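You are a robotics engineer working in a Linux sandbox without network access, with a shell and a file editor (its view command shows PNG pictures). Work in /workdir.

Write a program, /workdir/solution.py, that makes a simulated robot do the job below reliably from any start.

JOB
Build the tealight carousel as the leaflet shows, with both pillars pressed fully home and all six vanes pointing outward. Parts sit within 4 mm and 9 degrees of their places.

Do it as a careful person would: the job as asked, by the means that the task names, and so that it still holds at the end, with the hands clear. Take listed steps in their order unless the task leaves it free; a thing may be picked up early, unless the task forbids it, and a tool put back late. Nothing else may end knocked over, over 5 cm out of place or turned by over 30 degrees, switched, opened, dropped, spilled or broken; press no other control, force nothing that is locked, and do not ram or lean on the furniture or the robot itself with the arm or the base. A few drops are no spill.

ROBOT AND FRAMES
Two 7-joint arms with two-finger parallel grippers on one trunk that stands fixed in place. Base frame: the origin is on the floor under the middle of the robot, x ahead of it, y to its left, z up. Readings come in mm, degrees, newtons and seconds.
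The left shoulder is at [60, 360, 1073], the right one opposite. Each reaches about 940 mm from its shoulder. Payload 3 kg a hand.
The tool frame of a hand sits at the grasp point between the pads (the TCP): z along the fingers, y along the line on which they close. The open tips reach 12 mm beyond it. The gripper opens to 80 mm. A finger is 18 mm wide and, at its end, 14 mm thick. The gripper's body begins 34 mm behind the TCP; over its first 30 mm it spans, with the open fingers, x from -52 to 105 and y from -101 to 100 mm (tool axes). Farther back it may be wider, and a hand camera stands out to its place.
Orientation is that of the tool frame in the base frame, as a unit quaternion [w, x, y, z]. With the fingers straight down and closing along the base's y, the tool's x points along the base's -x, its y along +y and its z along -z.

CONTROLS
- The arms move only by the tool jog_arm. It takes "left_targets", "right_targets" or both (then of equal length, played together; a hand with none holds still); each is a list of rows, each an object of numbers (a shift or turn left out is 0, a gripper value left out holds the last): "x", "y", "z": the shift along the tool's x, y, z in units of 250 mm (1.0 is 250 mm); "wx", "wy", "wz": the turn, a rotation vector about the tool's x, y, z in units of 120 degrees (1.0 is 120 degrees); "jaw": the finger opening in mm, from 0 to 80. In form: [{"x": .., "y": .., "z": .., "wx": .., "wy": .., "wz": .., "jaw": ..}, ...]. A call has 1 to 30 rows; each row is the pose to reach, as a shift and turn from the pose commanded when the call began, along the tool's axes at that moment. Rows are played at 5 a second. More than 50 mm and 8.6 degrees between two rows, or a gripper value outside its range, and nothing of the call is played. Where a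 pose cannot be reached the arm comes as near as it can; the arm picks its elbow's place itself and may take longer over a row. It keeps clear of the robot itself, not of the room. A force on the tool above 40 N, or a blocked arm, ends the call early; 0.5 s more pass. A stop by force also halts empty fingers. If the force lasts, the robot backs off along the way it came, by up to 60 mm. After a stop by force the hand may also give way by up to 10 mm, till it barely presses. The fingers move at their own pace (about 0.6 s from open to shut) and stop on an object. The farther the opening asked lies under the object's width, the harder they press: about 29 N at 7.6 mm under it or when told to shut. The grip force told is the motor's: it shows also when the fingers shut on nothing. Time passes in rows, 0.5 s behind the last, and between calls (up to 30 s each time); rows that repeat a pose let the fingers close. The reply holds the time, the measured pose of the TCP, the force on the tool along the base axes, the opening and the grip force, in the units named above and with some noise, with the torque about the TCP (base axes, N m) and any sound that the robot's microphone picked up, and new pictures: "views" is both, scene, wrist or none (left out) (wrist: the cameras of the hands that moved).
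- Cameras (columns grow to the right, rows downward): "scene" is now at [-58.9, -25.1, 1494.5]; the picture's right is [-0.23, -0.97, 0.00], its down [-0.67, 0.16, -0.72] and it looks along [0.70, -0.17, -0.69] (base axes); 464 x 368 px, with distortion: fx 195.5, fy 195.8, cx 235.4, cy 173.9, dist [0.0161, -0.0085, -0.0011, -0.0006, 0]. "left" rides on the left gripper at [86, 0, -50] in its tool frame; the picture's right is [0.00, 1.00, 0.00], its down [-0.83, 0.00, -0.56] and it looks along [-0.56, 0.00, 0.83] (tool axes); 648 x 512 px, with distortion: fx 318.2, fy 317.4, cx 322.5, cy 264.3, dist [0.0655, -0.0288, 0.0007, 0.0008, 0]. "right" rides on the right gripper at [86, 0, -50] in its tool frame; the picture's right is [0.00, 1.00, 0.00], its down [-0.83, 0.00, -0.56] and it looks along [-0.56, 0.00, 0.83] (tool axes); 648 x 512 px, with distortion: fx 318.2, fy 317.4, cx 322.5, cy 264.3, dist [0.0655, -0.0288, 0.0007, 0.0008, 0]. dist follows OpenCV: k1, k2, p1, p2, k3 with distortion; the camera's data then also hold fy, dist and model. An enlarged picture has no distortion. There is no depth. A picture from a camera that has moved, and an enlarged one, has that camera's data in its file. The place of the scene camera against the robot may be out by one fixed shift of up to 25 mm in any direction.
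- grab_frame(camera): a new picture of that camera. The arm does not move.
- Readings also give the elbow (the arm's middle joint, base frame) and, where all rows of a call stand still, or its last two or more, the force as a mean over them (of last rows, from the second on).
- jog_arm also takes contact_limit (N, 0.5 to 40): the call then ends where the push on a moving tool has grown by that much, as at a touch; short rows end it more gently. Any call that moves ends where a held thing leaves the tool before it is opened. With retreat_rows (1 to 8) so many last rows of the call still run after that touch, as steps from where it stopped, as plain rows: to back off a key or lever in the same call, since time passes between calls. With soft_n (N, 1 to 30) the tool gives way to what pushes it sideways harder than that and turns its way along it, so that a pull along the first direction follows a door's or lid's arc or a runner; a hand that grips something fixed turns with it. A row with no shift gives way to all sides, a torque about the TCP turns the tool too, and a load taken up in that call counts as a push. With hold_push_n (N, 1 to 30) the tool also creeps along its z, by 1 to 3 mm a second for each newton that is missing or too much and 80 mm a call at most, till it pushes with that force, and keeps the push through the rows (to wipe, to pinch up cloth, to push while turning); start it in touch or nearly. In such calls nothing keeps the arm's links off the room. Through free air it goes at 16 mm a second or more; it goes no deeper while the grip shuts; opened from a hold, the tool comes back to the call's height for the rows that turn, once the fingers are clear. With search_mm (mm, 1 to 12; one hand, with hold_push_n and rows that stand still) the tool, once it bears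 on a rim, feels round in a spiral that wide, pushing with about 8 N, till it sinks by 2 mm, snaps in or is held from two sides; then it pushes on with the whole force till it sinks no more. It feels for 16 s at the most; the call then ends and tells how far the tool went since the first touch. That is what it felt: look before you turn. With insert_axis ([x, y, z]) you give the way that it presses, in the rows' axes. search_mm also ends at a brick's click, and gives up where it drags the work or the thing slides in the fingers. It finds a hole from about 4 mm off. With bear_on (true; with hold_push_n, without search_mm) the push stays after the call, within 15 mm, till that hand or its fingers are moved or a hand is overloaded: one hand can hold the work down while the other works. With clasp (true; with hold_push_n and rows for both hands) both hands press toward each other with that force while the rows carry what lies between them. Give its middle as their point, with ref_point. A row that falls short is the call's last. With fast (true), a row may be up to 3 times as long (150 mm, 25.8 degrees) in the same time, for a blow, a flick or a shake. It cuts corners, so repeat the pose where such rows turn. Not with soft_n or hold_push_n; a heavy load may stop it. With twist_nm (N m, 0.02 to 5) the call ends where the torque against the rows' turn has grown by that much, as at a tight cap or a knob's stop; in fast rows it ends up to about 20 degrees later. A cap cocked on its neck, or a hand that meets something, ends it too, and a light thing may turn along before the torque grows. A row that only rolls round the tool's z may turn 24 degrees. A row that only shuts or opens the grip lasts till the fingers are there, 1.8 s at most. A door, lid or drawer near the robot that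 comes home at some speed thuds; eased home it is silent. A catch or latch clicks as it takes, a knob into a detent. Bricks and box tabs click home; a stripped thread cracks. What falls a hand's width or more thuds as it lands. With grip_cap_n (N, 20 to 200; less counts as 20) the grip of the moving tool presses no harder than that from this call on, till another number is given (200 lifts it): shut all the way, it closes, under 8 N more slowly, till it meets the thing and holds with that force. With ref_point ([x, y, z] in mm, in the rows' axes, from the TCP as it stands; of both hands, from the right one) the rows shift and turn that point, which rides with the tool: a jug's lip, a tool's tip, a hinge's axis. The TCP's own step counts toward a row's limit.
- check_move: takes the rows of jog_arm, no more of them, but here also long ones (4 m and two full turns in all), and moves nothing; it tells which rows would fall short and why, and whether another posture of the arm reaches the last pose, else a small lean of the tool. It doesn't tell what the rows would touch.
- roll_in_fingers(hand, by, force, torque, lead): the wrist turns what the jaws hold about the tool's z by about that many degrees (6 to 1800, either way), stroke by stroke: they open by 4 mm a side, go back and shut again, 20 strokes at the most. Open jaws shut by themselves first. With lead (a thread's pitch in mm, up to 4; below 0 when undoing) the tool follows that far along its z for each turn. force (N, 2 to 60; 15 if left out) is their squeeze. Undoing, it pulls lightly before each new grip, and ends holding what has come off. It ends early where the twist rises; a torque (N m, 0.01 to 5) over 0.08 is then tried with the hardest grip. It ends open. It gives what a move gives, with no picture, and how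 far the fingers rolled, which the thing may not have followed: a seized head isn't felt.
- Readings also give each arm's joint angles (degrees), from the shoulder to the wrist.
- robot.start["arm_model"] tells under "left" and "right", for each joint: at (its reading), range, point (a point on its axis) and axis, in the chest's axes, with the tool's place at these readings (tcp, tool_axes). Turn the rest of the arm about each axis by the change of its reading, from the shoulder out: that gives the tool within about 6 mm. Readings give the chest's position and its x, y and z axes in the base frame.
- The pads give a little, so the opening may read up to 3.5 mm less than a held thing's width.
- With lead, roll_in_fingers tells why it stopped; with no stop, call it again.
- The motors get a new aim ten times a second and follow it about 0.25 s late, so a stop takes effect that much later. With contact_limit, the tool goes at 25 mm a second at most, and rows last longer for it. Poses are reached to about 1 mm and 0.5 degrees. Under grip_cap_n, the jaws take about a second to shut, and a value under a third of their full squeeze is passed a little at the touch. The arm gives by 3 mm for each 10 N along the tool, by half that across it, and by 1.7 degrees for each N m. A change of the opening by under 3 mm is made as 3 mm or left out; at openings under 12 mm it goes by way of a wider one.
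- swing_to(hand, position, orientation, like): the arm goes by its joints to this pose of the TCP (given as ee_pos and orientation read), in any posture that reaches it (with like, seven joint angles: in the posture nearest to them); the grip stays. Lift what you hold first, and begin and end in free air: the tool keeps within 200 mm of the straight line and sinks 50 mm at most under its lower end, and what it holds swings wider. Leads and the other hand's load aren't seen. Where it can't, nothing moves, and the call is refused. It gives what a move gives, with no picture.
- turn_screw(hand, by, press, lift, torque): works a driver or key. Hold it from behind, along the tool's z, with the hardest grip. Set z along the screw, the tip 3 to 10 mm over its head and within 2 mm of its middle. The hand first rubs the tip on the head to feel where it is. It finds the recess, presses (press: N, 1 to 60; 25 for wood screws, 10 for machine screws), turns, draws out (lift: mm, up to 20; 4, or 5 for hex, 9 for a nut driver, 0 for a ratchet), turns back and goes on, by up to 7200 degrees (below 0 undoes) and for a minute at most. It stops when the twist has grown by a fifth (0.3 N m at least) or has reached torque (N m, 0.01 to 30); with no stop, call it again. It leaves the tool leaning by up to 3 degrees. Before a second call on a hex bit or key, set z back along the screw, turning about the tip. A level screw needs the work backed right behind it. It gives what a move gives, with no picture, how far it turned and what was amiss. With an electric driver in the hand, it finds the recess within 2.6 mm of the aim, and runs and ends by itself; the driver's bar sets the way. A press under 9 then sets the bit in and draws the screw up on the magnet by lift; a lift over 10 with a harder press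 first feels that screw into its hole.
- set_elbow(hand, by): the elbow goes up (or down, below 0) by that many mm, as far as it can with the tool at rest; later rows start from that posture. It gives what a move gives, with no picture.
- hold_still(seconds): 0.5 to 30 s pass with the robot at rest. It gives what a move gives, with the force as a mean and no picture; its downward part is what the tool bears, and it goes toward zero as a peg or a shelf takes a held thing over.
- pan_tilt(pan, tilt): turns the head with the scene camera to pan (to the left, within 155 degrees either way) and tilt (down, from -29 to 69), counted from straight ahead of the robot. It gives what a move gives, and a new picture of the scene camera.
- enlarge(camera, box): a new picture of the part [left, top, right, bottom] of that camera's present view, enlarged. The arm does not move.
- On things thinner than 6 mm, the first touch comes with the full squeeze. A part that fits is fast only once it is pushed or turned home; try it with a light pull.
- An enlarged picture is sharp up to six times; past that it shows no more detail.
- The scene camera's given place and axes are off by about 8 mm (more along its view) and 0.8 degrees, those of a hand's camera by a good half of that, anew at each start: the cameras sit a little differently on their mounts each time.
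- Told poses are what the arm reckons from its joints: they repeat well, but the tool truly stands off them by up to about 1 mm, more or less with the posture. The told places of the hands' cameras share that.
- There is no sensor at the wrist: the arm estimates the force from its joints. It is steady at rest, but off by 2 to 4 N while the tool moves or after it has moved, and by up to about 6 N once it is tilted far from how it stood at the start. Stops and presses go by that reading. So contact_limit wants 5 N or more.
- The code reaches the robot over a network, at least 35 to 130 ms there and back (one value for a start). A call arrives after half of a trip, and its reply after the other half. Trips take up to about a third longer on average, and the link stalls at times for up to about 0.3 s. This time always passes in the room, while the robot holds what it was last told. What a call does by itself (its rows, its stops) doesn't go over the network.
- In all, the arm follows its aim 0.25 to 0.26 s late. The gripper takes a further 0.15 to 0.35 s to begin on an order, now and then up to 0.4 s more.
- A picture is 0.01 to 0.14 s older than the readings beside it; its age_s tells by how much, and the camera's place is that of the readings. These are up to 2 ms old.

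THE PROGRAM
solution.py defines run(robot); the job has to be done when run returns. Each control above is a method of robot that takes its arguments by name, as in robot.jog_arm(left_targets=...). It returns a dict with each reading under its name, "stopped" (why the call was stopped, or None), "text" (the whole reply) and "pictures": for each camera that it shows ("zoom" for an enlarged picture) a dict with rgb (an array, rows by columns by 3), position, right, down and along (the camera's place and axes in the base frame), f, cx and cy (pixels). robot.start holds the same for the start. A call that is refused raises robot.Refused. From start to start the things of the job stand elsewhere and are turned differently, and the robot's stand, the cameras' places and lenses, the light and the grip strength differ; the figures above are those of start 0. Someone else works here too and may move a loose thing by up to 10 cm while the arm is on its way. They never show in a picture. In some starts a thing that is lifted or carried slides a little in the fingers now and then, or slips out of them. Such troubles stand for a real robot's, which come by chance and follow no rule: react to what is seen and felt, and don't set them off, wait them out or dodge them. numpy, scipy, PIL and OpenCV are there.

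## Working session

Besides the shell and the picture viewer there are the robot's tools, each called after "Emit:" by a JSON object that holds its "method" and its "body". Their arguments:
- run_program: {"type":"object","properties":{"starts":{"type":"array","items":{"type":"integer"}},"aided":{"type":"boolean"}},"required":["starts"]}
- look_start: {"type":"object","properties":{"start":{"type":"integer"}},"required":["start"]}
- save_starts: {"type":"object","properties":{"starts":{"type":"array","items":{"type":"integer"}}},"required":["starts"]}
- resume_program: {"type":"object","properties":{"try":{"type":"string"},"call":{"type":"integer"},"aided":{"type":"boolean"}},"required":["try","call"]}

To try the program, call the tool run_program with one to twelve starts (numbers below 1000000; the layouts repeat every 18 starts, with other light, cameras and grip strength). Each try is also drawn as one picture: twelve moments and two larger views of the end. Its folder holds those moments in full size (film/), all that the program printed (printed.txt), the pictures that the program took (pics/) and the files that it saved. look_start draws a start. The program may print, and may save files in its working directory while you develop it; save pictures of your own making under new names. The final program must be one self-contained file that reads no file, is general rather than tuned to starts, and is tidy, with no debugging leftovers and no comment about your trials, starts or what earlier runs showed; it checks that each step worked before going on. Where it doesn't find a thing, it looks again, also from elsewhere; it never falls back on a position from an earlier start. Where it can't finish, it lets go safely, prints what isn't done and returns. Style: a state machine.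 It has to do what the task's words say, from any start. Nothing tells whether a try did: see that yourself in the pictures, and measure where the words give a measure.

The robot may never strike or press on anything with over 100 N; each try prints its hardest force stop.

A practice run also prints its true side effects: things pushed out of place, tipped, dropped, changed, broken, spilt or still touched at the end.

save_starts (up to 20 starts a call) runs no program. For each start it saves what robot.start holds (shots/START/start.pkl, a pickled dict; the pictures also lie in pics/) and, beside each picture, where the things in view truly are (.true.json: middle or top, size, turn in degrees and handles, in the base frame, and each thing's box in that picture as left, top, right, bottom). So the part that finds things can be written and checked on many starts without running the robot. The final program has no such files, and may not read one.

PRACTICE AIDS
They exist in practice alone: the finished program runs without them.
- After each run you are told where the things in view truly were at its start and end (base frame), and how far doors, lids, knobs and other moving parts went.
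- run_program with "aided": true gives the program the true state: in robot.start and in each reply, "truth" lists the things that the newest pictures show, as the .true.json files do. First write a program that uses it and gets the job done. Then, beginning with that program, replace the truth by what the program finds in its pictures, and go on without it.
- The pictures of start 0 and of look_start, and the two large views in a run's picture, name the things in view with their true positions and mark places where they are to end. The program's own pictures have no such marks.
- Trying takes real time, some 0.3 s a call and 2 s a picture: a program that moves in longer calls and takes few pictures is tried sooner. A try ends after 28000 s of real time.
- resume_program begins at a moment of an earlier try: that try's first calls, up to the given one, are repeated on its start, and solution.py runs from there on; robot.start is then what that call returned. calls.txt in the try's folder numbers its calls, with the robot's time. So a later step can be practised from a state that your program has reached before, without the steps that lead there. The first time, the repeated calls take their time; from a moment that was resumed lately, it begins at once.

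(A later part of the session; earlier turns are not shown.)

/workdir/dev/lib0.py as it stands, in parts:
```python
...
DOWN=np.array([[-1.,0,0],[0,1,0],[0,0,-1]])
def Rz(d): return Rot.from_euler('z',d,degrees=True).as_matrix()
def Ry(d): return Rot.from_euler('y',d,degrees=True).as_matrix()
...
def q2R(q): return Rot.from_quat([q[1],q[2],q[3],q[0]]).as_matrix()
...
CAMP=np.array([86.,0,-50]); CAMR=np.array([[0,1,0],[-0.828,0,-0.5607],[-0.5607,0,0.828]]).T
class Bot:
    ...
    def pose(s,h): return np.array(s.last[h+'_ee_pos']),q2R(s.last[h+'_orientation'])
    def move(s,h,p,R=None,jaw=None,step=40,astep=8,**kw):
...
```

View /workdir/pics/m0.png

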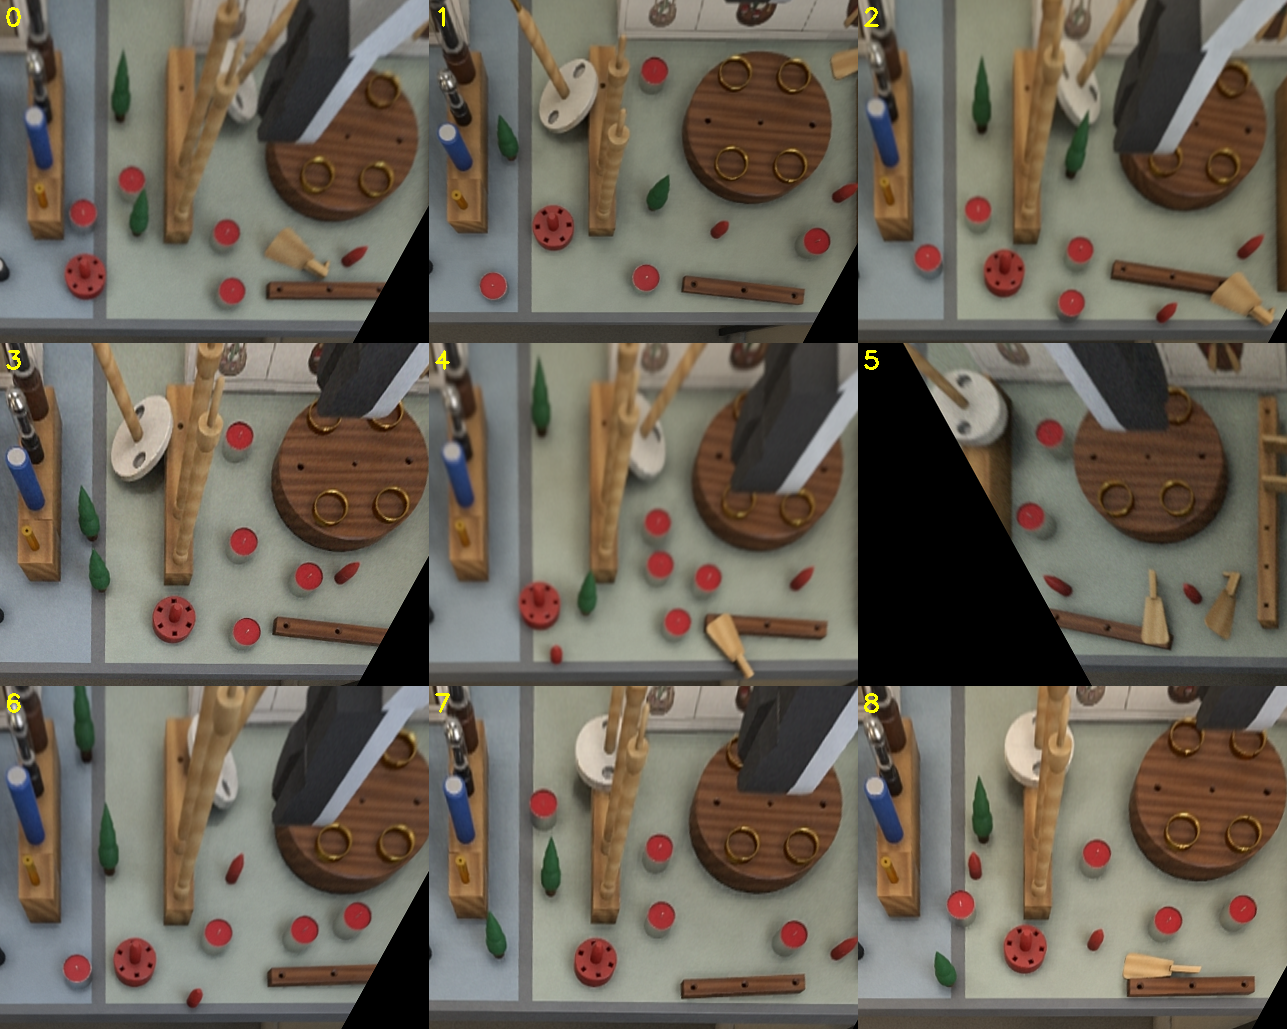

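View /workdir/pics/m1.png

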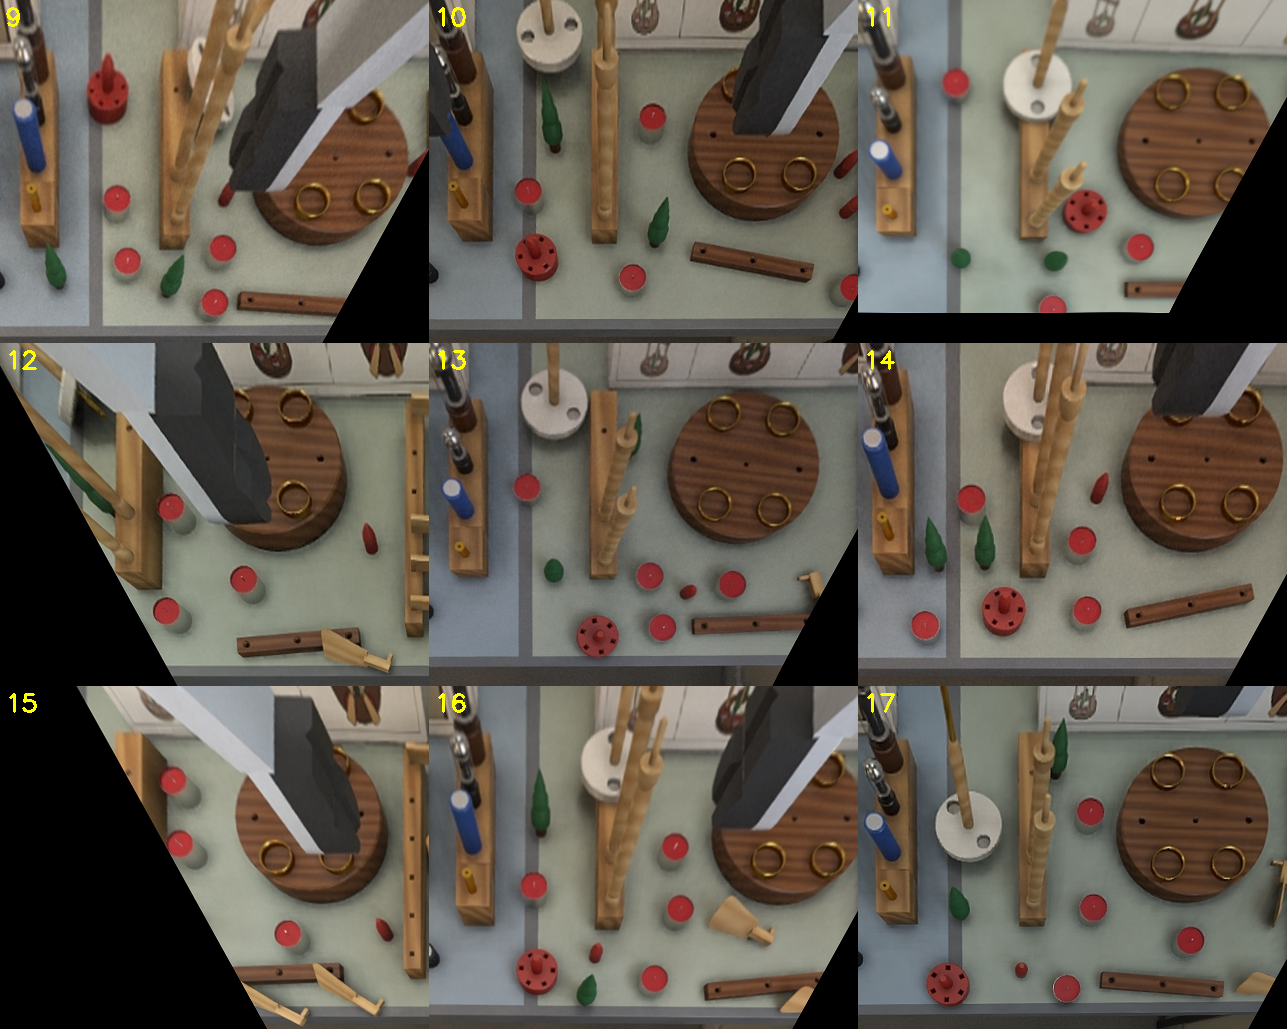

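```bash
cd /workdir; cat > dev/kin.py <<'E'
import numpy as np
from scipy.spatial.transform import Rotation as Rot
def rot(a,t):
    K=np.array([[0,-a[2],a[1]],[a[2],0,-a[0]],[-a[1],a[0],0]]); return np.eye(3)+np.sin(t)*K+(1-np.cos(t))*K@K
class Kin:
    def __init__(s,start,h):
        m=start['arm_model'][h]; c=np.array(start['chest position'])
        s.q0=np.radians(m['at']); s.lim=np.radians(m['range']); s.p=np.array(m['point'])+c
        s.a=np.array(m['axis']); s.a/=np.linalg.norm(s.a,axis=1)[:,None]
        s.tcp=np.array(m['tcp'])+c; s.R=Rot.from_matrix(np.array(m['tool_axes']).T).as_matrix()
    def fk(s,q):
        R=np.eye(3); t=np.zeros(3); P=[];A=[]
        for i in range(7):
            P.append(R@s.p[i]+t); A.append(R@s.a[i])
            r=rot(s.a[i],q[i]-s.q0[i]); t=t+R@(s.p[i]-r@s.p[i]); R=R@r
        return R@s.tcp+t,R@s.R,np.array(P),np.array(A)
    def ik(s,p,R,q=None,it=80,margin=np.radians(3)):
        q=s.q0.copy() if q is None else q.copy()
        for k in range(it):
            x,Q,P,A=s.fk(q)
            e=np.r_[p-x,300*Rot.from_matrix(R@Q.T).as_rotvec()]
            n=np.linalg.norm(e)
            if n<0.3: break
            if n>100: e*=100/n
            J=np.r_[np.cross(A,x-P).T,300*A.T]
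            q=np.clip(q+J.T@np.linalg.solve(J@J.T+100*np.eye(6),e),s.lim[:,0]+margin,s.lim[:,1]-margin)
        return q,n
E
cat > dev/t1.py <<'E'
import sys; sys.path.insert(0,'dev')
from kin import *; from lib0 import *
st=pickle.load(open('shots/0/start.pkl','rb'))
for h in ('right','left'):
    k=Kin(st,h)
    print(h, 'max radius for tilt outward, at z')
    sh=np.array([60,-360 if h=='right' else 360])
    for z in (750,800,900,980,1050):
        row=[]
        for tilt in (-20,0,10,20,30,45,60,90):
            R=Ry(-tilt)@DOWN; q=None; best=0
            for r in range(600,1000,5):
                q,e=k.ik(np.array([60+r,sh[1],z]),R,q)
                if e<0.5: best=r; qb=q
                elif best: break
            row.append(best)
        print(z,row,np.degrees(qb).round())
E
python3 dev/t1.py
```

```text
right max radius for tilt outward, at z
750 [725, 795, 825, 855, 870, 885, 875, 0] [  0.  93.   0.  39.   0. -12.  -0.]
800 [730, 805, 835, 865, 885, 900, 900, 0] [-0. 95. -0. 27. -0. -2.  0.]
900 [730, 805, 840, 870, 895, 920, 925, 0] [ 0. 81. -0. 37.  0.  1. -0.]
980 [715, 795, 835, 870, 895, 925, 940, 0] [ 0. 80. -0. 28.  0. 12.  0.]
1050 [700, 780, 820, 855, 890, 925, 940, 920] [-11.  95. 101.  33.  -7. -22. -95.]
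left max radius for tilt outward, at z
750 [725, 795, 825, 855, 870, 885, 875, 0] [ -0.  93.  -0.  39.  -0. -12.   0.]
800 [730, 805, 835, 865, 885, 900, 880, 0] [ -26.   96.   59.   40. -126.   12.   62.]
900 [730, 805, 840, 870, 895, 920, 920, 0] [-20.  92.  60.  32. -96.  15.  35.]
980 [715, 795, 835, 870, 895, 925, 940, 0] [ 0. 81. -0. 27.  0. 13. -0.]
1050 [700, 780, 820, 855, 890, 925, 940, 920] [-11.  95. 101.  33.  -7. -22. -95.]
```

View /workdir/runs/003_start0/pics/020_zoom.png

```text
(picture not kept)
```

```bash
cd /workdir; cat runs/003_start0/pics/005_zoom.json runs/003_start0/pics/003_right.json; cat >> dev/lib0.py <<'E'
def camof(b,h):
    p,R=b.pose(h); return p+R@CAMP,R@CAMR
def zoom_at(b,h,P,size,name=None):
    c,R=camof(b,h); v=R.T@(np.array(P,float)-c); pic=b.r.start['pictures'][h]
    x=v[:2]/v[2]; r2=x@x; k=1+pic['dist'][0]*r2+pic['dist'][1]*r2*r2
    u=x*k*pic['f']+[pic['cx'],pic['cy']]; w=max(54,size/2/v[2]*pic['f']); hh=w*512/648
    u=np.clip(u,[w,hh],[648-w,512-hh])
    r=b.r.enlarge(camera=h,box=[int(u[0]-w),int(u[1]-hh),int(u[0]+w),int(u[1]+hh)])
    p=r['pictures']['zoom']; p['ee']=b.pose(h); p['hand']=h; p['q']=b.last[h+'_joint angles']
    if name: pickle.dump(p,open(name+'.pkl','wb'))
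    return p
def look(b,h,at,dist,az,el,roll=0):
    """az: heading of the view (0 = ahead), el: degrees below the horizon"""
    a,e=np.radians([az,el]); al=np.array([np.cos(e)*np.cos(a),np.cos(e)*np.sin(a),-np.sin(e)])
    ri=np.array([-np.sin(a),np.cos(a),0]); dn=np.cross(al,ri)
    R=Rot.from_matrix(np.c_[ri,dn,al]@Rz(roll)@CAMR.T).as_matrix()
    p=np.array(at)-dist*al-R@CAMP
    b.move(h,p,R)
    b.last=b.r.hold_still(seconds=0.5)
E
cat > dev/e2.py <<'E'
def run(robot):
    b=Bot(robot)
    t0=time.time()
    b.move('left',[450,300,1100],DOWN)
    B=np.array([802,-254,764.])
    i=0
    for az,el,d in [(0,56,300),(0,80,280),(0,35,330),(45,60,300),(80,60,300),(80,85,300),(30,85,300),(-30,85,300),(-60,80,330),(-45,56,360),(0,60,220),(10,45,200)]:
        look(b,'right',B,d,az,el)
        zoom_at(b,'right',B,260,'base%d'%i); i+=1
        print(az,el,b.last['right_joint angles'],b.last['right_ft_force'])
    for n,P in [('ring',[745,-210,765]),('hole',B),('ph',B+[5,75,0])]:
        zoom_at(b,'right',P,60,n)
    look(b,'right',[740,-450,765],200,0,70)
    zoom_at(b,'right',[724,-454,765],120,'v0')
    zoom_at(b,'right',[672,-412,755],50,'v1')
    look(b,'right',[724,-570,750],180,0,80)
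    zoom_at(b,'right',[724,-570,750],120,'v2')
    look(b,'right',[648,-203,750],180,0,80)
    zoom_at(b,'right',[648,-203,750],120,'v3')
    zoom_at(b,'right',[647,-279,753],50,'fin')
    zoom_at(b,'right',[600,-245,750],190,'beam')
    zoom_at(b,'right',[600,-245,750],40,'beam1')
    zoom_at(b,'right',[600,-170,750],40,'beam2')
    look(b,'right',[648,-240,750],200,0,20)
    zoom_at(b,'right',[648,-203,750],120,'v4')
    zoom_at(b,'right',[647,-279,753],50,'fin2')
    b.move('right',[500,-400,1000],DOWN)
    look(b,'left',[690,40,800],330,0,40)
    look(b,'left',[690,40,800],300,0,10)
    zoom_at(b,'left',[700,-25,850],300,'pil')
    zoom_at(b,'left',[700,-25,780],70,'pil1')
    zoom_at(b,'left',[700,-25,920],70,'pil2')
    zoom_at(b,'left',[688,31,772],100,'tree')
    zoom_at(b,'left',[615,105,760],90,'hub')
    zoom_at(b,'left',[593,-102,748],60,'tea')
    look(b,'left',[615,105,760],170,0,85)
    zoom_at(b,'left',[615,105,760],80,'hub2')
    print(time.time()-t0)
E
cat dev/lib0.py dev/e2.py > solution.py
```

```text
{"position": [618.8, -244.1, 1059.8], "right": [0.0006, 1.0, -0.0022], "down": [0.4355, 0.0018, 0.9002], "along": [0.9002, -0.0016, -0.4355], "f": 1229.0, "cx": 619.1, "cy": 522.2, "age_s": 0.04}{"position": [618.9, -243.6, 1060.3], "right": [0.0008, 1.0, -0.0026], "down": [0.4365, 0.0019, 0.8997], "along": [0.8997, -0.002, -0.4365], "f": 318.2, "cx": 322.5, "cy": 264.3, "fy": 317.4, "dist": [0.0655, -0.0288, 0.0007, 0.0008, 0], "model": "radial", "age_s": 0.026}
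```

Emit:
{"method": "run_program", "body": {"starts": [0]}}

```text
start 0: the program ran to its end; ended at 66 s after 72 calls; force stops 1, the hardest at 40 N; side effects: none; picture: runs/004_start0/film.png
truly, at the start (base frame, mm): carousel base middle [802.0, -254.0, 755.0], turned -94.0 degrees; scented tealight middle [701.0, 109.0, 748.0], turned 33.0 degrees; scented tealight middle [748.0, 41.0, 748.0], turned 115.0 degrees; scented tealight middle [675.0, -94.0, 748.0], turned 69.0 degrees; scented tealight middle [593.0, -102.0, 748.0], turned 77.0 degrees; finial middle [647.0, -279.0, 753.0], turned 134.0 degrees; fir tree middle [688.0, 31.0, 772.0], turned -124.0 degrees; finial middle [659.0, -461.0, 753.0], turned 107.0 degrees; fir tree middle [854.0, 57.0, 772.0], turned 159.0 degrees; turntable middle [873.0, -137.0, 833.0], turned -87.0 degrees; cross beam middle [600.0, -245.0, 745.0], turned -90.0 degrees; rotor hub middle [615.0, 105.0, 760.0], turned -40.0 degrees; vane middle [648.0, -203.0, 750.0], turned 65.0 degrees; vane middle [724.0, -570.0, 750.0], turned -18.0 degrees; vane middle [724.0, -454.0, 764.0], turned -90.0 degrees; vane middle [776.0, -454.0, 764.0], turned -90.0 degrees
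truly, at the end (base frame, mm): carousel base middle [802.0, -254.0, 755.0], turned -94.0 degrees; scented tealight middle [701.0, 109.0, 748.0], turned 33.0 degrees; scented tealight middle [748.0, 41.0, 748.0], turned 115.0 degrees; scented tealight middle [675.0, -94.0, 748.0], turned 69.0 degrees; scented tealight middle [593.0, -102.0, 748.0], turned 77.0 degrees; finial middle [647.0, -279.0, 753.0], turned 134.0 degrees; fir tree middle [688.0, 31.0, 772.0], turned -124.0 degrees; finial middle [659.0, -461.0, 753.0], turned 107.0 degrees; fir tree middle [854.0, 57.0, 772.0], turned 159.0 degrees; turntable middle [873.0, -137.0, 833.0], turned -87.0 degrees; cross beam middle [600.0, -245.0, 745.0], turned -90.0 degrees; rotor hub middle [615.0, 105.0, 760.0], turned -40.0 degrees; vane middle [648.0, -203.0, 750.0], turned 65.0 degrees; vane middle [724.0, -570.0, 750.0], turned -18.0 degrees; vane middle [724.0, -454.0, 764.0], turned -90.0 degrees; vane middle [776.0, -454.0, 764.0], turned -90.0 degrees
0 56 [5.0, 27.0, 4.8, 97.2, -2.6, 55.9, 10.7] [-0.6, -0.4, -0.1]
move right [ 811.5 -254.   959. ] err [-27.7   0.8   1.4] 7.3 None
0 80 [5.9, 59.9, 4.6, 38.9, -1.4, 98.0, 8.7] [1.9, -1.4, -0.8]
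0 35 [9.9, 10.4, -0.2, 134.3, -15.1, 15.3, 23.9] [1.3, -0.5, 1.9]
45 60 [-2.0, 33.9, 9.3, 85.0, -8.3, 64.9, -35.6] [-0.1, 0.0, 0.5]
80 60 [-5.7, 40.0, 13.6, 75.9, -13.7, 66.4, -69.5] [-0.6, -1.4, -0.3]
80 85 [20.4, 63.4, -9.8, 34.1, -17.5, 95.6, -64.6] [0.8, 0.6, 2.1]
move right [ 823.4 -241.7  977.3] err [-18.4  11.2  -1.1] 49.8 None
30 85 [20.4, 63.4, -9.8, 34.1, -17.5, 95.6, -64.6] [0.8, 0.7, 2.1]
move right [ 823.4 -266.3  977.3] err [-18.3  34.8  -1.1] 108.8 None
-30 85 [19.6, 68.4, -9.9, 25.0, -17.0, 100.0, -65.0] [1.0, 1.5, 1.4]
move right [ 802.4 -254.7 1008.2] err [  1.1  23.3 -31.7] 137.8 None
-60 80 [19.7, 68.0, -10.1, 25.6, -16.7, 100.0, -64.0] [0.1, 0.1, -0.2]
-45 56 [42.3, 31.2, -32.9, 88.7, 17.9, 65.5, 50.6] [1.0, 0.4, 0.1]
0 60 [23.6, 46.3, -21.4, 77.0, 18.2, 64.1, -0.7] [0.1, 0.4, -0.6]
10 45 [26.7, 38.1, -20.6, 99.8, 21.7, 35.0, -15.4] [0.7, -1.8, 0.6]
move right [ 750.8 -570.   846.5] err [-1.5 20.4  7.5] 1.8 stopped in row 4 (right hand): the force on the tool passed its limit at 40 N (the readings are from after the stop); the commanded pose is now the measured one
move left [651.  105.  843.8] err [-0.7 -1.2  2.1] 0.4 None
36.79647135734558
```

View /workdir/runs/004_start0/film.png

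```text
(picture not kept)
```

```bash
cd /workdir; cat > dev/mont.py <<'E'
import sys,pickle,cv2,numpy as np
def mont(ims,cols,out,sc=1):
    h=max(i.shape[0] for i in ims); w=max(i.shape[1] for i in ims)
    ims=[cv2.copyMakeBorder(i,0,h-i.shape[0],0,w-i.shape[1],cv2.BORDER_CONSTANT) for i in ims]
    while len(ims)%cols: ims.append(np.zeros_like(ims[0]))
    m=np.vstack([np.hstack(ims[i:i+cols]) for i in range(0,len(ims),cols)])
    cv2.imwrite(out,cv2.resize(m,None,fx=sc,fy=sc,interpolation=cv2.INTER_AREA))
if __name__=='__main__':
    d=sys.argv[1]; cols=int(sys.argv[2]); sc=float(sys.argv[3]); ims=[]
    for n in sys.argv[4:]:
        if n.endswith('.png') or n.endswith('.jpg'): im=cv2.imread(d+'/'+n)
        else: im=pickle.load(open(f'{d}/{n}.pkl','rb'))['rgb'][::-1,::-1,::-1].copy()
        cv2.putText(im,n[-24:],(5,20),0,0.6,(0,255,255),2); ims.append(im)
    mont(ims,cols,'pics/m.png',sc)
E
python3 dev/mont.py runs/004_start0 3 0.75 v0 v1 v2 v3 fin beam beam1 beam2 v4 fin2 ring ph
python3 - <<'E'
import sys; sys.path.insert(0,'/workdir/dev')
from kin import *; import pickle
st=pickle.load(open('/workdir/shots/0/start.pkl','rb')); k=Kin(st,'right')
p=pickle.load(open('/workdir/runs/004_start0/v2.pkl','rb')); print(p['q'],p['ee']); print(k.fk(np.radians(p['q']))[2].round())
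E
```

```text
[-18.8, 65.1, 10.9, 45.5, -14.3, 92.1, -10.0] (array([ 749.8, -549.5,  854.2]), array([[-9.25473009e-01,  3.86150212e-04, -3.78813358e-01],
       [-3.86150212e-04,  9.99997999e-01,  1.96276352e-03],
       [ 3.78813358e-01,  1.96276352e-03, -9.25471008e-01]]))
[[  60. -360. 1073.]
 [  60. -360. 1073.]
 [ 331. -452. 1206.]
 [ 369. -449. 1133.]
 [ 748. -535. 1078.]
 [ 748. -535. 1078.]
 [ 788. -549.  946.]]
```

View /workdir/pics/m.png

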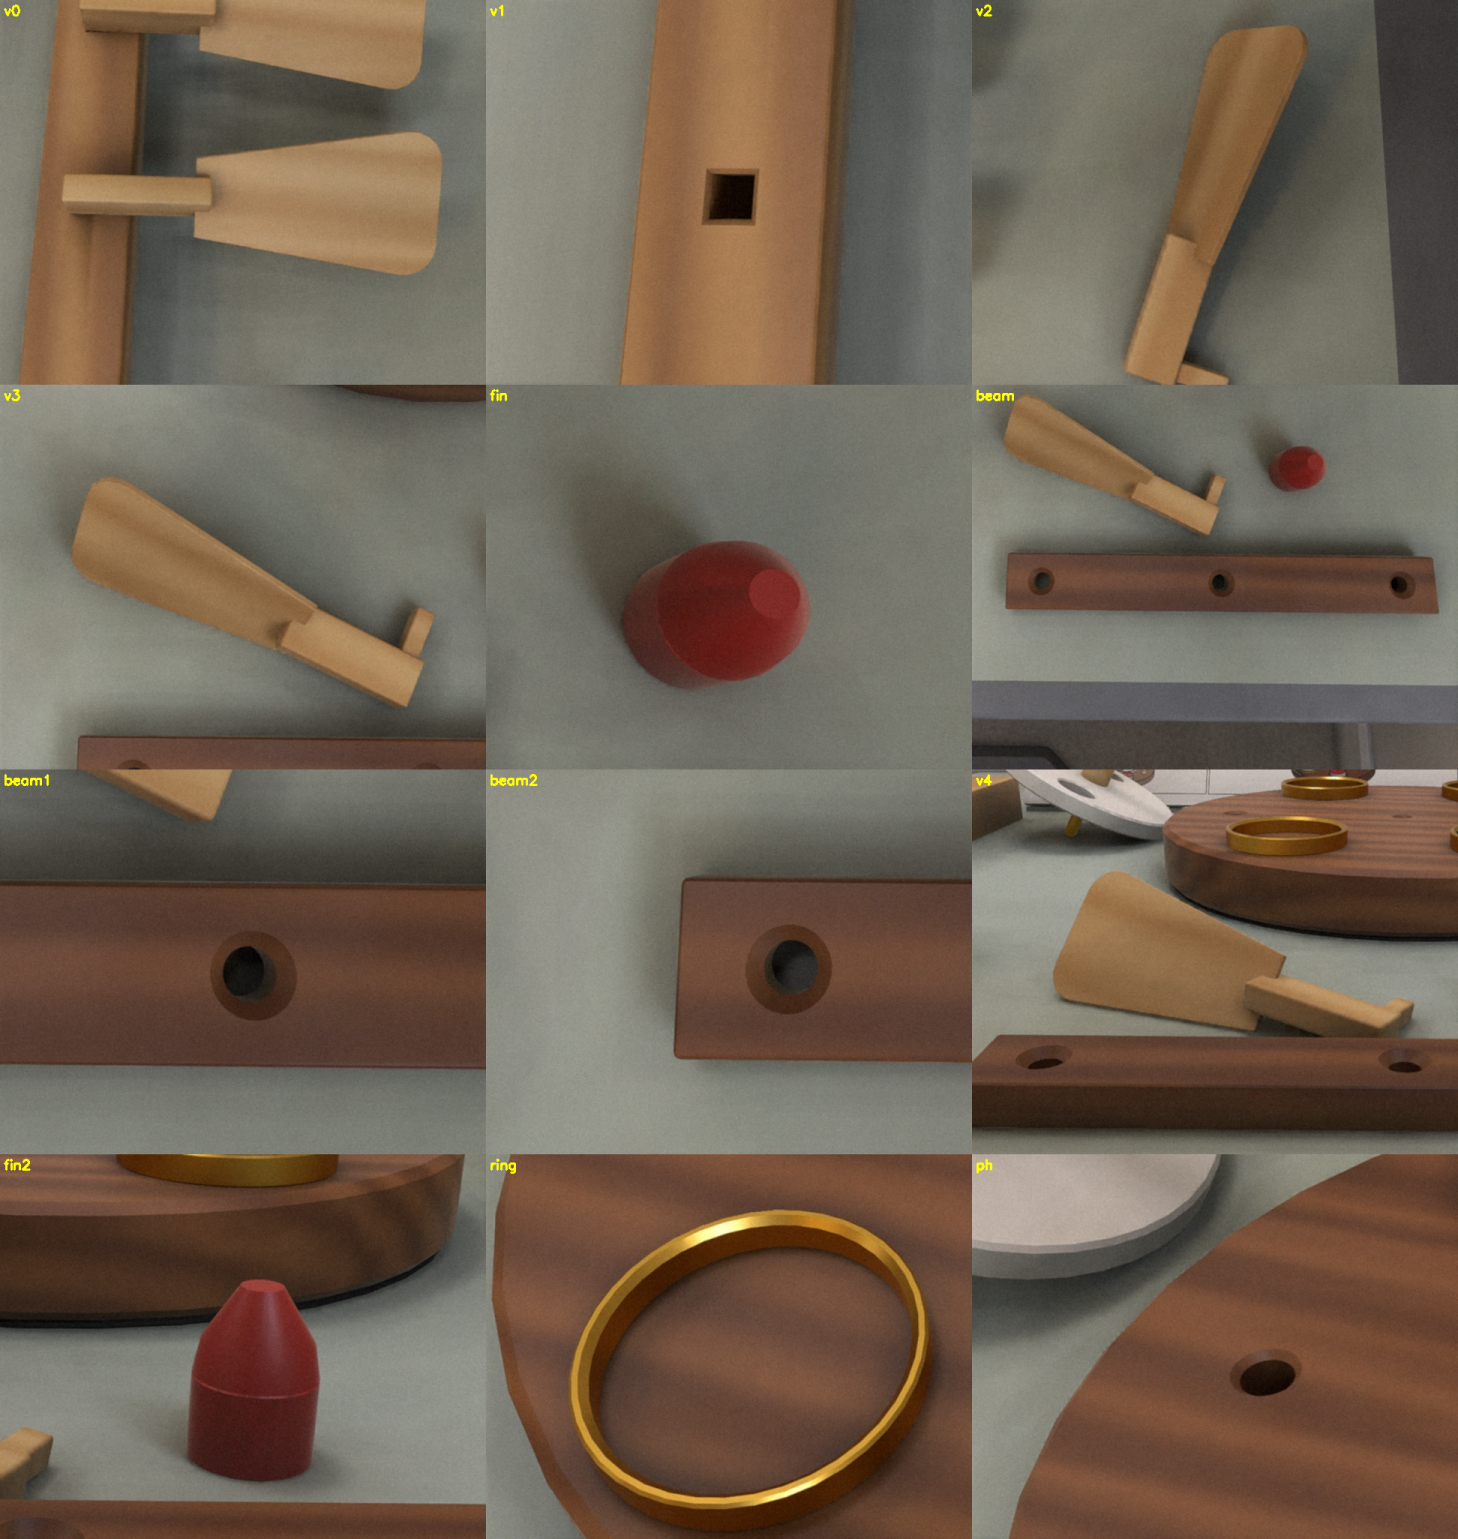

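```bash
cd /workdir; python3 dev/mont.py runs/004_start0 3 0.75 pil pil1 pil2 tree hub tea hub2 hole base2
```

```text
(no output)
```

View /workdir/pics/m.png

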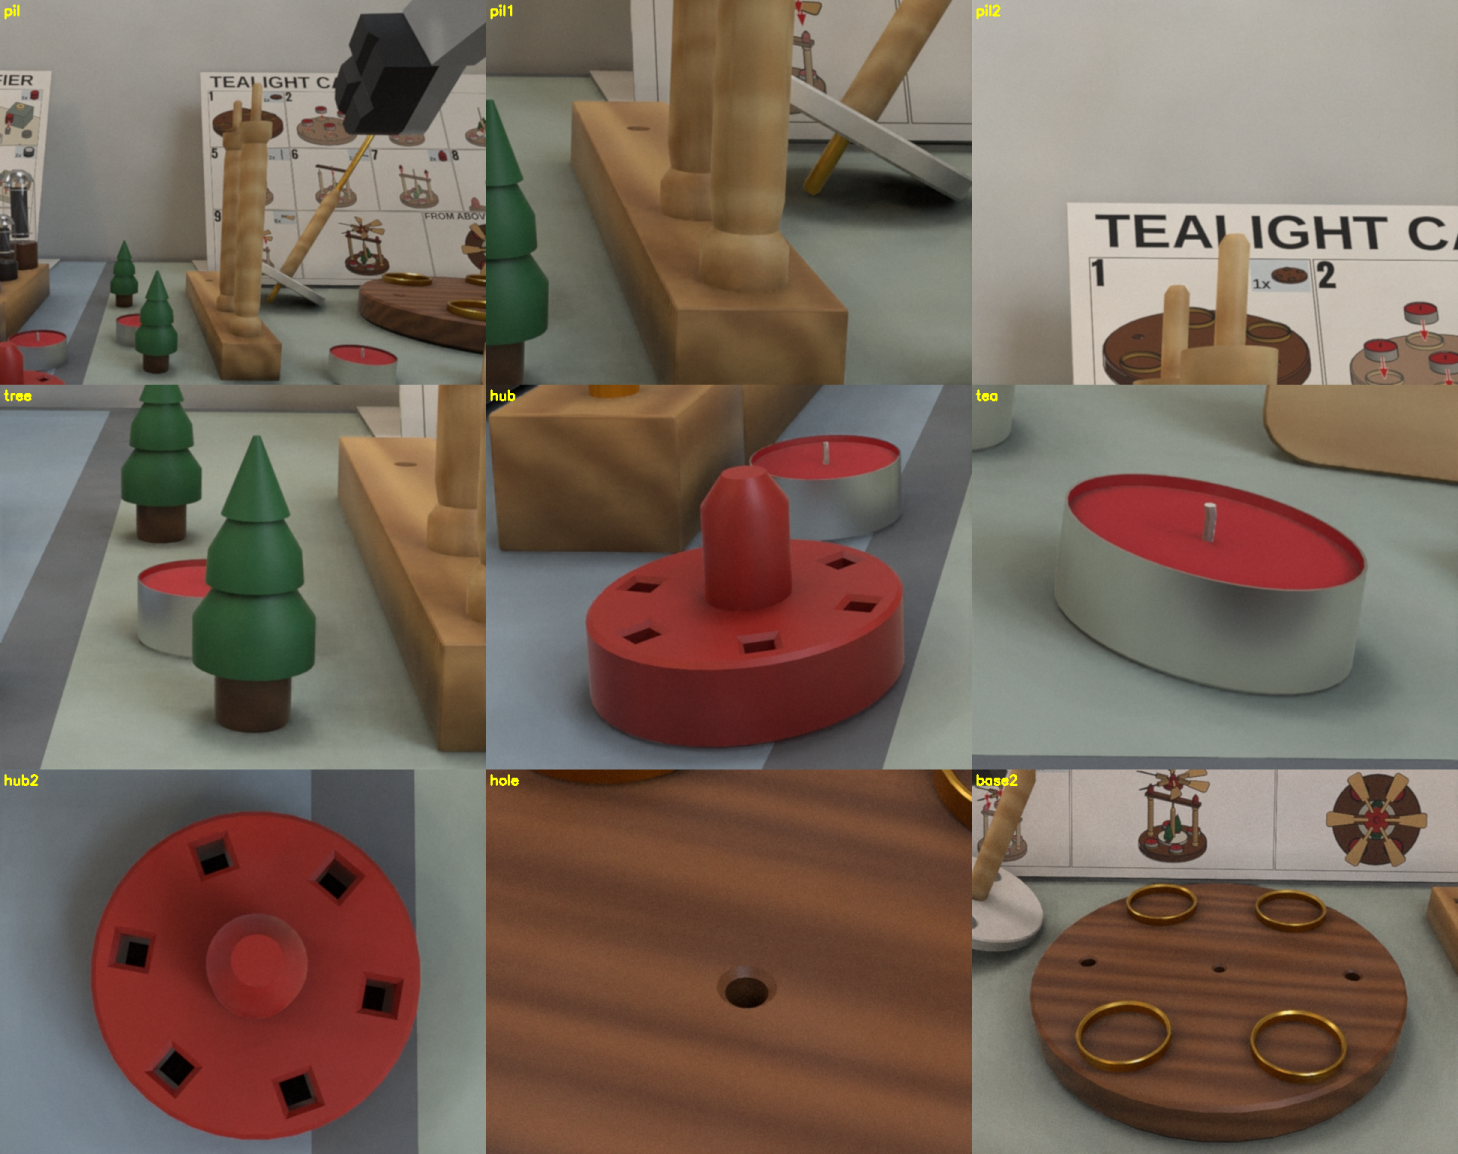

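```bash
cd /workdir; cat > dev/ba.py <<'E'
import sys; sys.path.insert(0,'dev')
from lib0 import *
from scipy.optimize import least_squares
d=sys.argv[1]
V=[pickle.load(open(f'{d}/base{i}.pkl','rb')) for i in range(12)]
def proj(p,P,dx=np.zeros(7)):
    R=np.c_[p['right'],p['down'],p['along']]; c=p['position']+R@dx[:3]; R=R@Rot.from_rotvec(dx[3:6],degrees=True).as_matrix()
    v=(P-c)@R; return v[:,:2]/v[:,2:]*p['f']*(1+dx[6])+[p['cx'],p['cy']]
def holes(b): 
    u=np.array([np.cos(np.radians(b[3])),np.sin(np.radians(b[3])),0]); return b[:3]+np.outer([-1,0,1],u)*b[4]
b0=np.array([802,-254,763,-94,73.])
obs=[]
for i,p in enumerate(V):
    R=np.c_[p['right'],p['down'],p['along']]; e,E=p['ee']
    print(i,(E.T@(p['position']-e)).round(2),Rot.from_matrix(CAMR.T@E.T@R).as_rotvec(degrees=True).round(2),p['f'],p['cx'],p['cy'])
    g=cv2.GaussianBlur(p['rgb'][...,0].astype('f4'),(0,0),1)
    for k,u in enumerate(proj(p,holes(b0))):
        x,y=u.astype(int); w=g[y-25:y+25,x-25:x+25]
        th=(np.median(w)+w.min())/2*0.9
        n,l,st,c=cv2.connectedComponentsWithStats((w<th).astype('u1'))
        j=l.flat[w.argmin()]
        obs.append((i,k,c[j]+[x-25,y-25]))
def res(x,usef=1):
    dx=x[5:].copy(); dx[6]*=usef
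    return np.concatenate([(proj(V[i],holes(x[:5]),dx)[k]-u)*np.linalg.norm(V[i]['position']-x[:3])/V[i]['f'] for i,k,u in obs])
for usef in (0,1):
    r=least_squares(res,np.r_[b0,np.zeros(7)],args=(usef,),loss='soft_l1',f_scale=0.3)
    print(r.x.round(3)); print(r.fun.reshape(-1,6).round(2))
E
python3 dev/ba.py runs/004_start0
```

```text
0 [ 86.9   0.6 -49.6] [-0.01 -0.05  0.04] 752.6 325.3 259.7
1 [ 86.65   0.68 -49.54] [-0.05 -0.11  0.07] 708.1 328.5 250.8
2 [ 8.705e+01 -1.000e-02 -5.016e+01] [-0.02 -0.01  0.08] 827.8 319.2 260.1
3 [ 86.41   0.99 -49.48] [ 0.02 -0.07  0.04] 752.6 327.7 259.7
4 [ 85.34   0.97 -49.5 ] [-0.05 -0.04  0.19] 752.6 325.3 257.4
5 [ 85.53   1.13 -50.25] [-0.04  0.03  0.06] 752.6 328.8 255.1
6 [ 85.48   1.13 -50.16] [-0.04  0.03  0.06] 752.6 328.8 255.1
7 [ 85.62   0.91 -49.96] [-0.15  0.08  0.08] 749.2 329.9 251.6
8 [ 85.07   0.9  -49.84] [-0.04  0.    0.09] 749.2 333.4 251.6
9 [ 8.708e+01  3.000e-02 -4.947e+01] [-0.03 -0.1   0.02] 904.8 324.1 258.9
10 [ 86.71   0.55 -49.62] [-0.07 -0.05  0.09] 553.7 329.4 257.3
11 [ 87.04   0.72 -49.85] [-0.05 -0.08  0.07] 507.3 325.1 255.7
[ 8.00035e+02 -2.53588e+02  7.61864e+02 -9.39510e+01  7.18760e+01
  3.83200e+00  1.93200e+00 -7.01200e+00 -2.82000e-01 -9.60000e-02
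 -5.45000e-01  0.00000e+00]
[[-0.11  0.06 -0.08 -0.05 -0.14  0.02]
 [-0.03 -0.16 -0.   -0.2  -0.01 -0.1 ]
 [ 0.2  -0.2   0.36 -0.34  0.31 -0.31]
 [-0.1   0.11  0.07  0.27  0.02  0.24]
 [ 0.24 -0.16  0.34  0.02  0.3   0.01]
 [-0.14 -0.02 -0.07  0.15 -0.18 -0.18]
 [-0.11 -0.04 -0.1   0.17 -0.16 -0.2 ]
 [-0.05 -0.09 -0.04  0.16 -0.05  0.01]
 [ 0.07  0.08  0.05  0.12 -0.05 -0.28]
 [-0.05  0.37 -0.07  0.24 -0.04  0.18]
 [ 0.03 -0.06  0.08 -0.05 -0.02 -0.  ]
 [-0.16  0.1   0.07 -0.   -0.    0.09]]
[ 8.00006e+02 -2.53544e+02  7.61871e+02 -9.39230e+01  7.30380e+01
  3.92000e+00  1.99800e+00 -7.03300e+00 -2.80000e-01 -9.50000e-02
 -5.72000e-01 -1.60000e-02]
[[-0.12  0.08 -0.08 -0.02 -0.14  0.03]
 [-0.03 -0.2   0.02 -0.24  0.01 -0.14]
 [ 0.15 -0.16  0.32 -0.3   0.27 -0.29]
 [-0.14  0.1   0.08  0.32 -0.04  0.21]
 [ 0.22 -0.2   0.32  0.08  0.24 -0.07]
 [-0.13 -0.02 -0.07  0.18 -0.18 -0.16]
 [-0.1  -0.05 -0.1   0.21 -0.16 -0.18]
 [-0.04 -0.11 -0.03  0.18 -0.04  0.01]
 [ 0.1   0.06  0.08  0.14 -0.02 -0.28]
 [-0.03  0.31 -0.11  0.24 -0.    0.14]
 [ 0.05 -0.06  0.11 -0.05  0.02 -0.  ]
 [-0.21  0.1   0.07 -0.   -0.05  0.07]]
```

```bash
cd /workdir; cat >> dev/ba.py <<'E'
print('from ee')
for p in V:
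    e,E=p['ee']; print((p['position']-e-E@CAMP).round(2),p['q']); p['position']=e+E@CAMP
for usef in (0,1):
    r=least_squares(res,np.r_[b0,np.zeros(7)],args=(usef,),loss='soft_l1',f_scale=0.3)
    print(r.x.round(3).tolist(),r.cost)
print(r.fun.reshape(-1,6).round(2))
E
python3 dev/ba.py runs/004_start0 | tail -27
python3 - <<'E'
import sys; sys.path.insert(0,'/workdir/dev')
from lib0 import *
for s in range(18):
    st=pickle.load(open(f'/workdir/shots/{s}/start.pkl','rb')); o=[]
    for h in('left','right'):
        p=st['pictures'][h]; E=q2R(st[h+'_orientation']); R=np.c_[p['right'],p['down'],p['along']]
        o+=[(E.T@(p['position']-st[h+'_ee_pos'])).round(1),Rot.from_matrix(CAMR.T@E.T@R).as_rotvec(degrees=True).round(2)]
    print(s,*o,p['f'],p['fy'],p['cx'],p['cy'],p['dist'][:2],st['pictures']['left']['f'],p['rgb'].shape,st['pictures']['scene']['rgb'].shape,st['pictures']['scene']['f'])
E
```

```text
from ee
[-0.9  0.6 -0.4] [5.0, 27.0, 4.8, 97.2, -2.6, 55.9, 10.7]
[-0.76  0.68 -0.25] [5.9, 59.9, 4.6, 38.9, -1.4, 98.0, 8.7]
[-1.04 -0.01 -0.22] [9.9, 10.4, -0.2, 134.3, -15.1, 15.3, 23.9]
[-1.01  0.38 -0.49] [-2.0, 33.9, 9.3, 85.0, -8.3, 64.9, -35.6]
[-0.85  0.78 -0.54] [-5.7, 40.0, 13.6, 75.9, -13.7, 66.4, -69.5]
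[-1.01  0.73 -0.01] [20.4, 63.4, -9.8, 34.1, -17.5, 95.6, -64.6]
[-1.01  0.73 -0.11] [20.4, 63.4, -9.8, 34.1, -17.5, 95.6, -64.6]
[-0.84  0.48 -0.22] [19.6, 68.4, -9.9, 25.0, -17.0, 100.0, -65.0]
[-0.73  0.91 -0.59] [19.7, 68.0, -10.1, 25.6, -16.7, 100.0, -64.0]
[-0.74  0.78 -0.53] [42.3, 31.2, -32.9, 88.7, 17.9, 65.5, 50.6]
[-0.73  0.56 -0.32] [23.6, 46.3, -21.4, 77.0, 18.2, 64.1, -0.7]
[-1.1   0.54 -0.35] [26.7, 38.1, -20.6, 99.8, 21.7, 35.0, -15.4]
[800.872, -254.07, 762.76, -93.836, 71.806, 4.049, 2.329, -7.294, -0.255, -0.121, -0.647, 0.0] 0.6405249303043021
[800.878, -254.08, 762.767, -93.845, 71.444, 4.026, 2.309, -7.312, -0.255, -0.121, -0.639, 0.005] 0.6384172483988573
[[-0.07  0.02 -0.04 -0.09 -0.04 -0.03]
 [ 0.09 -0.16  0.1  -0.19  0.1  -0.08]
 [-0.31  0.01 -0.18 -0.16 -0.19 -0.17]
 [-0.07 -0.09  0.05  0.03  0.02  0.03]
 [ 0.27 -0.03  0.34  0.18  0.26  0.33]
 [ 0.01  0.08  0.05  0.16 -0.08 -0.22]
 [ 0.04  0.02  0.03  0.18 -0.05 -0.22]
 [-0.12 -0.25 -0.13 -0.04 -0.16 -0.21]
 [-0.02  0.22 -0.06  0.32 -0.16  0.01]
 [ 0.1   0.24  0.16  0.09  0.23  0.04]
 [ 0.    0.01  0.03  0.02 -0.01  0.07]
 [-0.1   0.04  0.04 -0.1  -0.01 -0.03]]
0 [ 85.5   0.4 -49.4] [ 0.   -0.04  0.05] [ 86.8   0.4 -49.8] [ 0.   -0.06  0.03] 318.2 317.4 322.5 264.3 [ 0.0655 -0.0288] 318.2 (512, 648, 3) (368, 464, 3) 195.5
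1 [ 85.3  -0.3 -49.3] [-0.1  -0.02 -0.07] [ 86.1   1.3 -49.5] [-0.09 -0.01 -0.  ] 318.2 317.4 322.5 264.3 [ 0.0655 -0.0288] 318.2 (512, 648, 3) (368, 464, 3) 231.3
2 [ 87.2   0.2 -49.5] [-0.04 -0.   -0.03] [ 85.7  -1.  -49.6] [-0.05 -0.04 -0.07] 318.2 317.4 322.5 264.3 [ 0.0655 -0.0288] 318.2 (512, 648, 3) (368, 464, 3) 204.3
3 [ 87.    0.  -49.4] [-0.15 -0.02  0.06] [ 85.9  -0.6 -49.8] [-0.1  -0.03  0.11] 318.2 317.4 322.5 264.3 [ 0.0655 -0.0288] 318.2 (512, 648, 3) (368, 464, 3) 215.0
4 [ 86.9   0.4 -49.7] [-0.14  0.08  0.02] [ 86.3  -0.7 -49.3] [-0.15  0.1   0.05] 318.2 317.4 322.5 264.3 [ 0.0655 -0.0288] 318.2 (512, 648, 3) (368, 464, 3) 227.3
5 [ 86.3  -0.9 -49.5] [ 0.02  0.03 -0.01] [ 85.4   0.4 -49.5] [-0.06 -0.02  0.01] 318.2 317.4 322.5 264.3 [ 0.0655 -0.0288] 318.2 (512, 648, 3) (368, 464, 3) 201.9
6 [ 86.8  -0.1 -49.7] [-0.21 -0.05 -0.01] [ 86.2  -0.5 -49.9] [-0.21 -0.05 -0.03] 318.2 317.4 322.5 264.3 [ 0.0655 -0.0288] 318.2 (512, 648, 3) (368, 464, 3) 224.2
7 [ 86.4  -0.5 -49.7] [-0.07  0.01  0.06] [ 85.6   0.3 -49.5] [-0.1   0.02 -0.05] 318.2 317.4 322.5 264.3 [ 0.0655 -0.0288] 318.2 (512, 648, 3) (368, 464, 3) 245.4
8 [ 86.8  -0.5 -49.5] [-0.11  0.04 -0.05] [ 85.5  -0.4 -49.7] [-0.09  0.02 -0.05] 318.2 317.4 322.5 264.3 [ 0.0655 -0.0288] 318.2 (512, 648, 3) (368, 464, 3) 228.0
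9 [ 87.8   0.2 -48.3] [-0.15 -0.11 -0.05] [ 86.9   0.3 -49.6] [-0.17 -0.05 -0.  ] 318.2 317.4 322.5 264.3 [ 0.0655 -0.0288] 318.2 (512, 648, 3) (368, 464, 3) 191.2
10 [ 86.3  -0.4 -49.8] [-0.12 -0.02  0.  ] [ 85.7   0.2 -50. ] [-0.16  0.04  0.07] 318.2 317.4 322.5 264.3 [ 0.0655 -0.0288] 318.2 (512, 648, 3) (368, 464, 3) 232.0
11 [ 87.2   0.2 -49.7] [-0.09 -0.01 -0.04] [ 85.8  -0.7 -50.1] [-0.1   0.02  0.08] 318.2 317.4 322.5 264.3 [ 0.0655 -0.0288] 318.2 (512, 648, 3) (368, 464, 3) 211.6
12 [ 85.9   1.1 -49.5] [-0.12  0.01  0.07] [ 87.2   0.3 -49.6] [-0.15  0.01  0.07] 318.2 317.4 322.5 264.3 [ 0.0655 -0.0288] 318.2 (512, 648, 3) (368, 464, 3) 223.3
13 [ 85.7   0.4 -49.8] [-0.14  0.08 -0.  ] [ 87.    0.3 -49.9] [-0.14  0.05 -0.07] 318.2 317.4 322.5 264.3 [ 0.0655 -0.0288] 318.2 (512, 648, 3) (368, 464, 3) 204.3
14 [ 86.9  -0.5 -49.9] [-0.04 -0.    0.06] [ 85.6  -0.1 -50. ] [-0.05 -0.01  0.04] 318.2 317.4 322.5 264.3 [ 0.0655 -0.0288] 318.2 (512, 648, 3) (368, 464, 3) 243.7
15 [ 86.5   0.7 -49.3] [-0.21  0.12 -0.12] [ 87.   -0.7 -49.8] [-0.18  0.11 -0.09] 318.2 317.4 322.5 264.3 [ 0.0655 -0.0288] 318.2 (512, 648, 3) (368, 464, 3) 250.4
16 [ 86.9  -0.9 -49.2] [-0.12  0.13  0.01] [ 85.2  -0.3 -49.5] [-0.13  0.07  0.05] 318.2 317.4 322.5 264.3 [ 0.0655 -0.0288] 318.2 (512, 648, 3) (368, 464, 3) 202.2
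17 [ 86.6  -0.9 -49.5] [-0.15  0.   -0.05] [ 85.8   0.2 -50. ] [-0.17  0.02 -0.04] 318.2 317.4 322.5 264.3 [ 0.0655 -0.0288] 318.2 (512, 648, 3) (368, 464, 3) 216.3
```

```bash
cd /workdir; cat >> dev/lib0.py <<'E'
def shot(b,h,name):
    p=b.r.grab_frame(camera=h)['pictures'][h]; p['ee']=b.pose(h); p['hand']=h; p['q']=b.last[h+'_joint angles']
    p['other']=b.pose('left' if h=='right' else 'right')
    pickle.dump(p,open(name+'.pkl','wb')); return p
def settle(b): b.last=b.r.hold_still(seconds=0.5)
E
cat > dev/e3.py <<'E'
def run(robot):
    b=Bot(robot)
    b.move('left',[500,350,1080],DOWN)
    # left camera calibration on the hub
    H=np.array([615,105,754.]); i=0
    for az,el,d in [(0,56,250),(0,85,250),(-20,35,300),(45,60,250),(70,75,250),(-40,60,250),(-90,60,280),(-100,85,280),(-150,80,300)]:
        look(b,'left',H,d,az,el); zoom_at(b,'left',H,90,'hub%d'%i); i+=1
    b.move('left',[560,200,1050],Rz(-90)@DOWN)
    P=np.array([560,-200,1000.])
    b.move('right',P,DOWN)
    look(b,'left',P+[0,0,70],420,-90,0)
    for j,(yaw,jaw) in enumerate([(0,80),(45,80),(90,80),(90,0),(90,30),(0,0),(-90,30),(-135,30)]):
        b.move('right',P,Rz(yaw)@DOWN,jaw=jaw); b.last=robot.hold_still(seconds=1)
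        for n,c,s in (('hand',[0,0,80],380),('fing',[0,0,20],130)):
            p=zoom_at(b,'left',P+c,s); p['other']=b.pose('right'); p['jaw']=b.last['right_width']; p['qo']=b.last['right_joint angles']; pickle.dump(p,open(f'{n}{j}.pkl','wb'))
        shot(b,'right',f'own{j}')
        print(b.last['right_width'])
    shot(b,'left','wide')
E
cat dev/lib0.py dev/e3.py > solution.py
```

```text
(no output)
```

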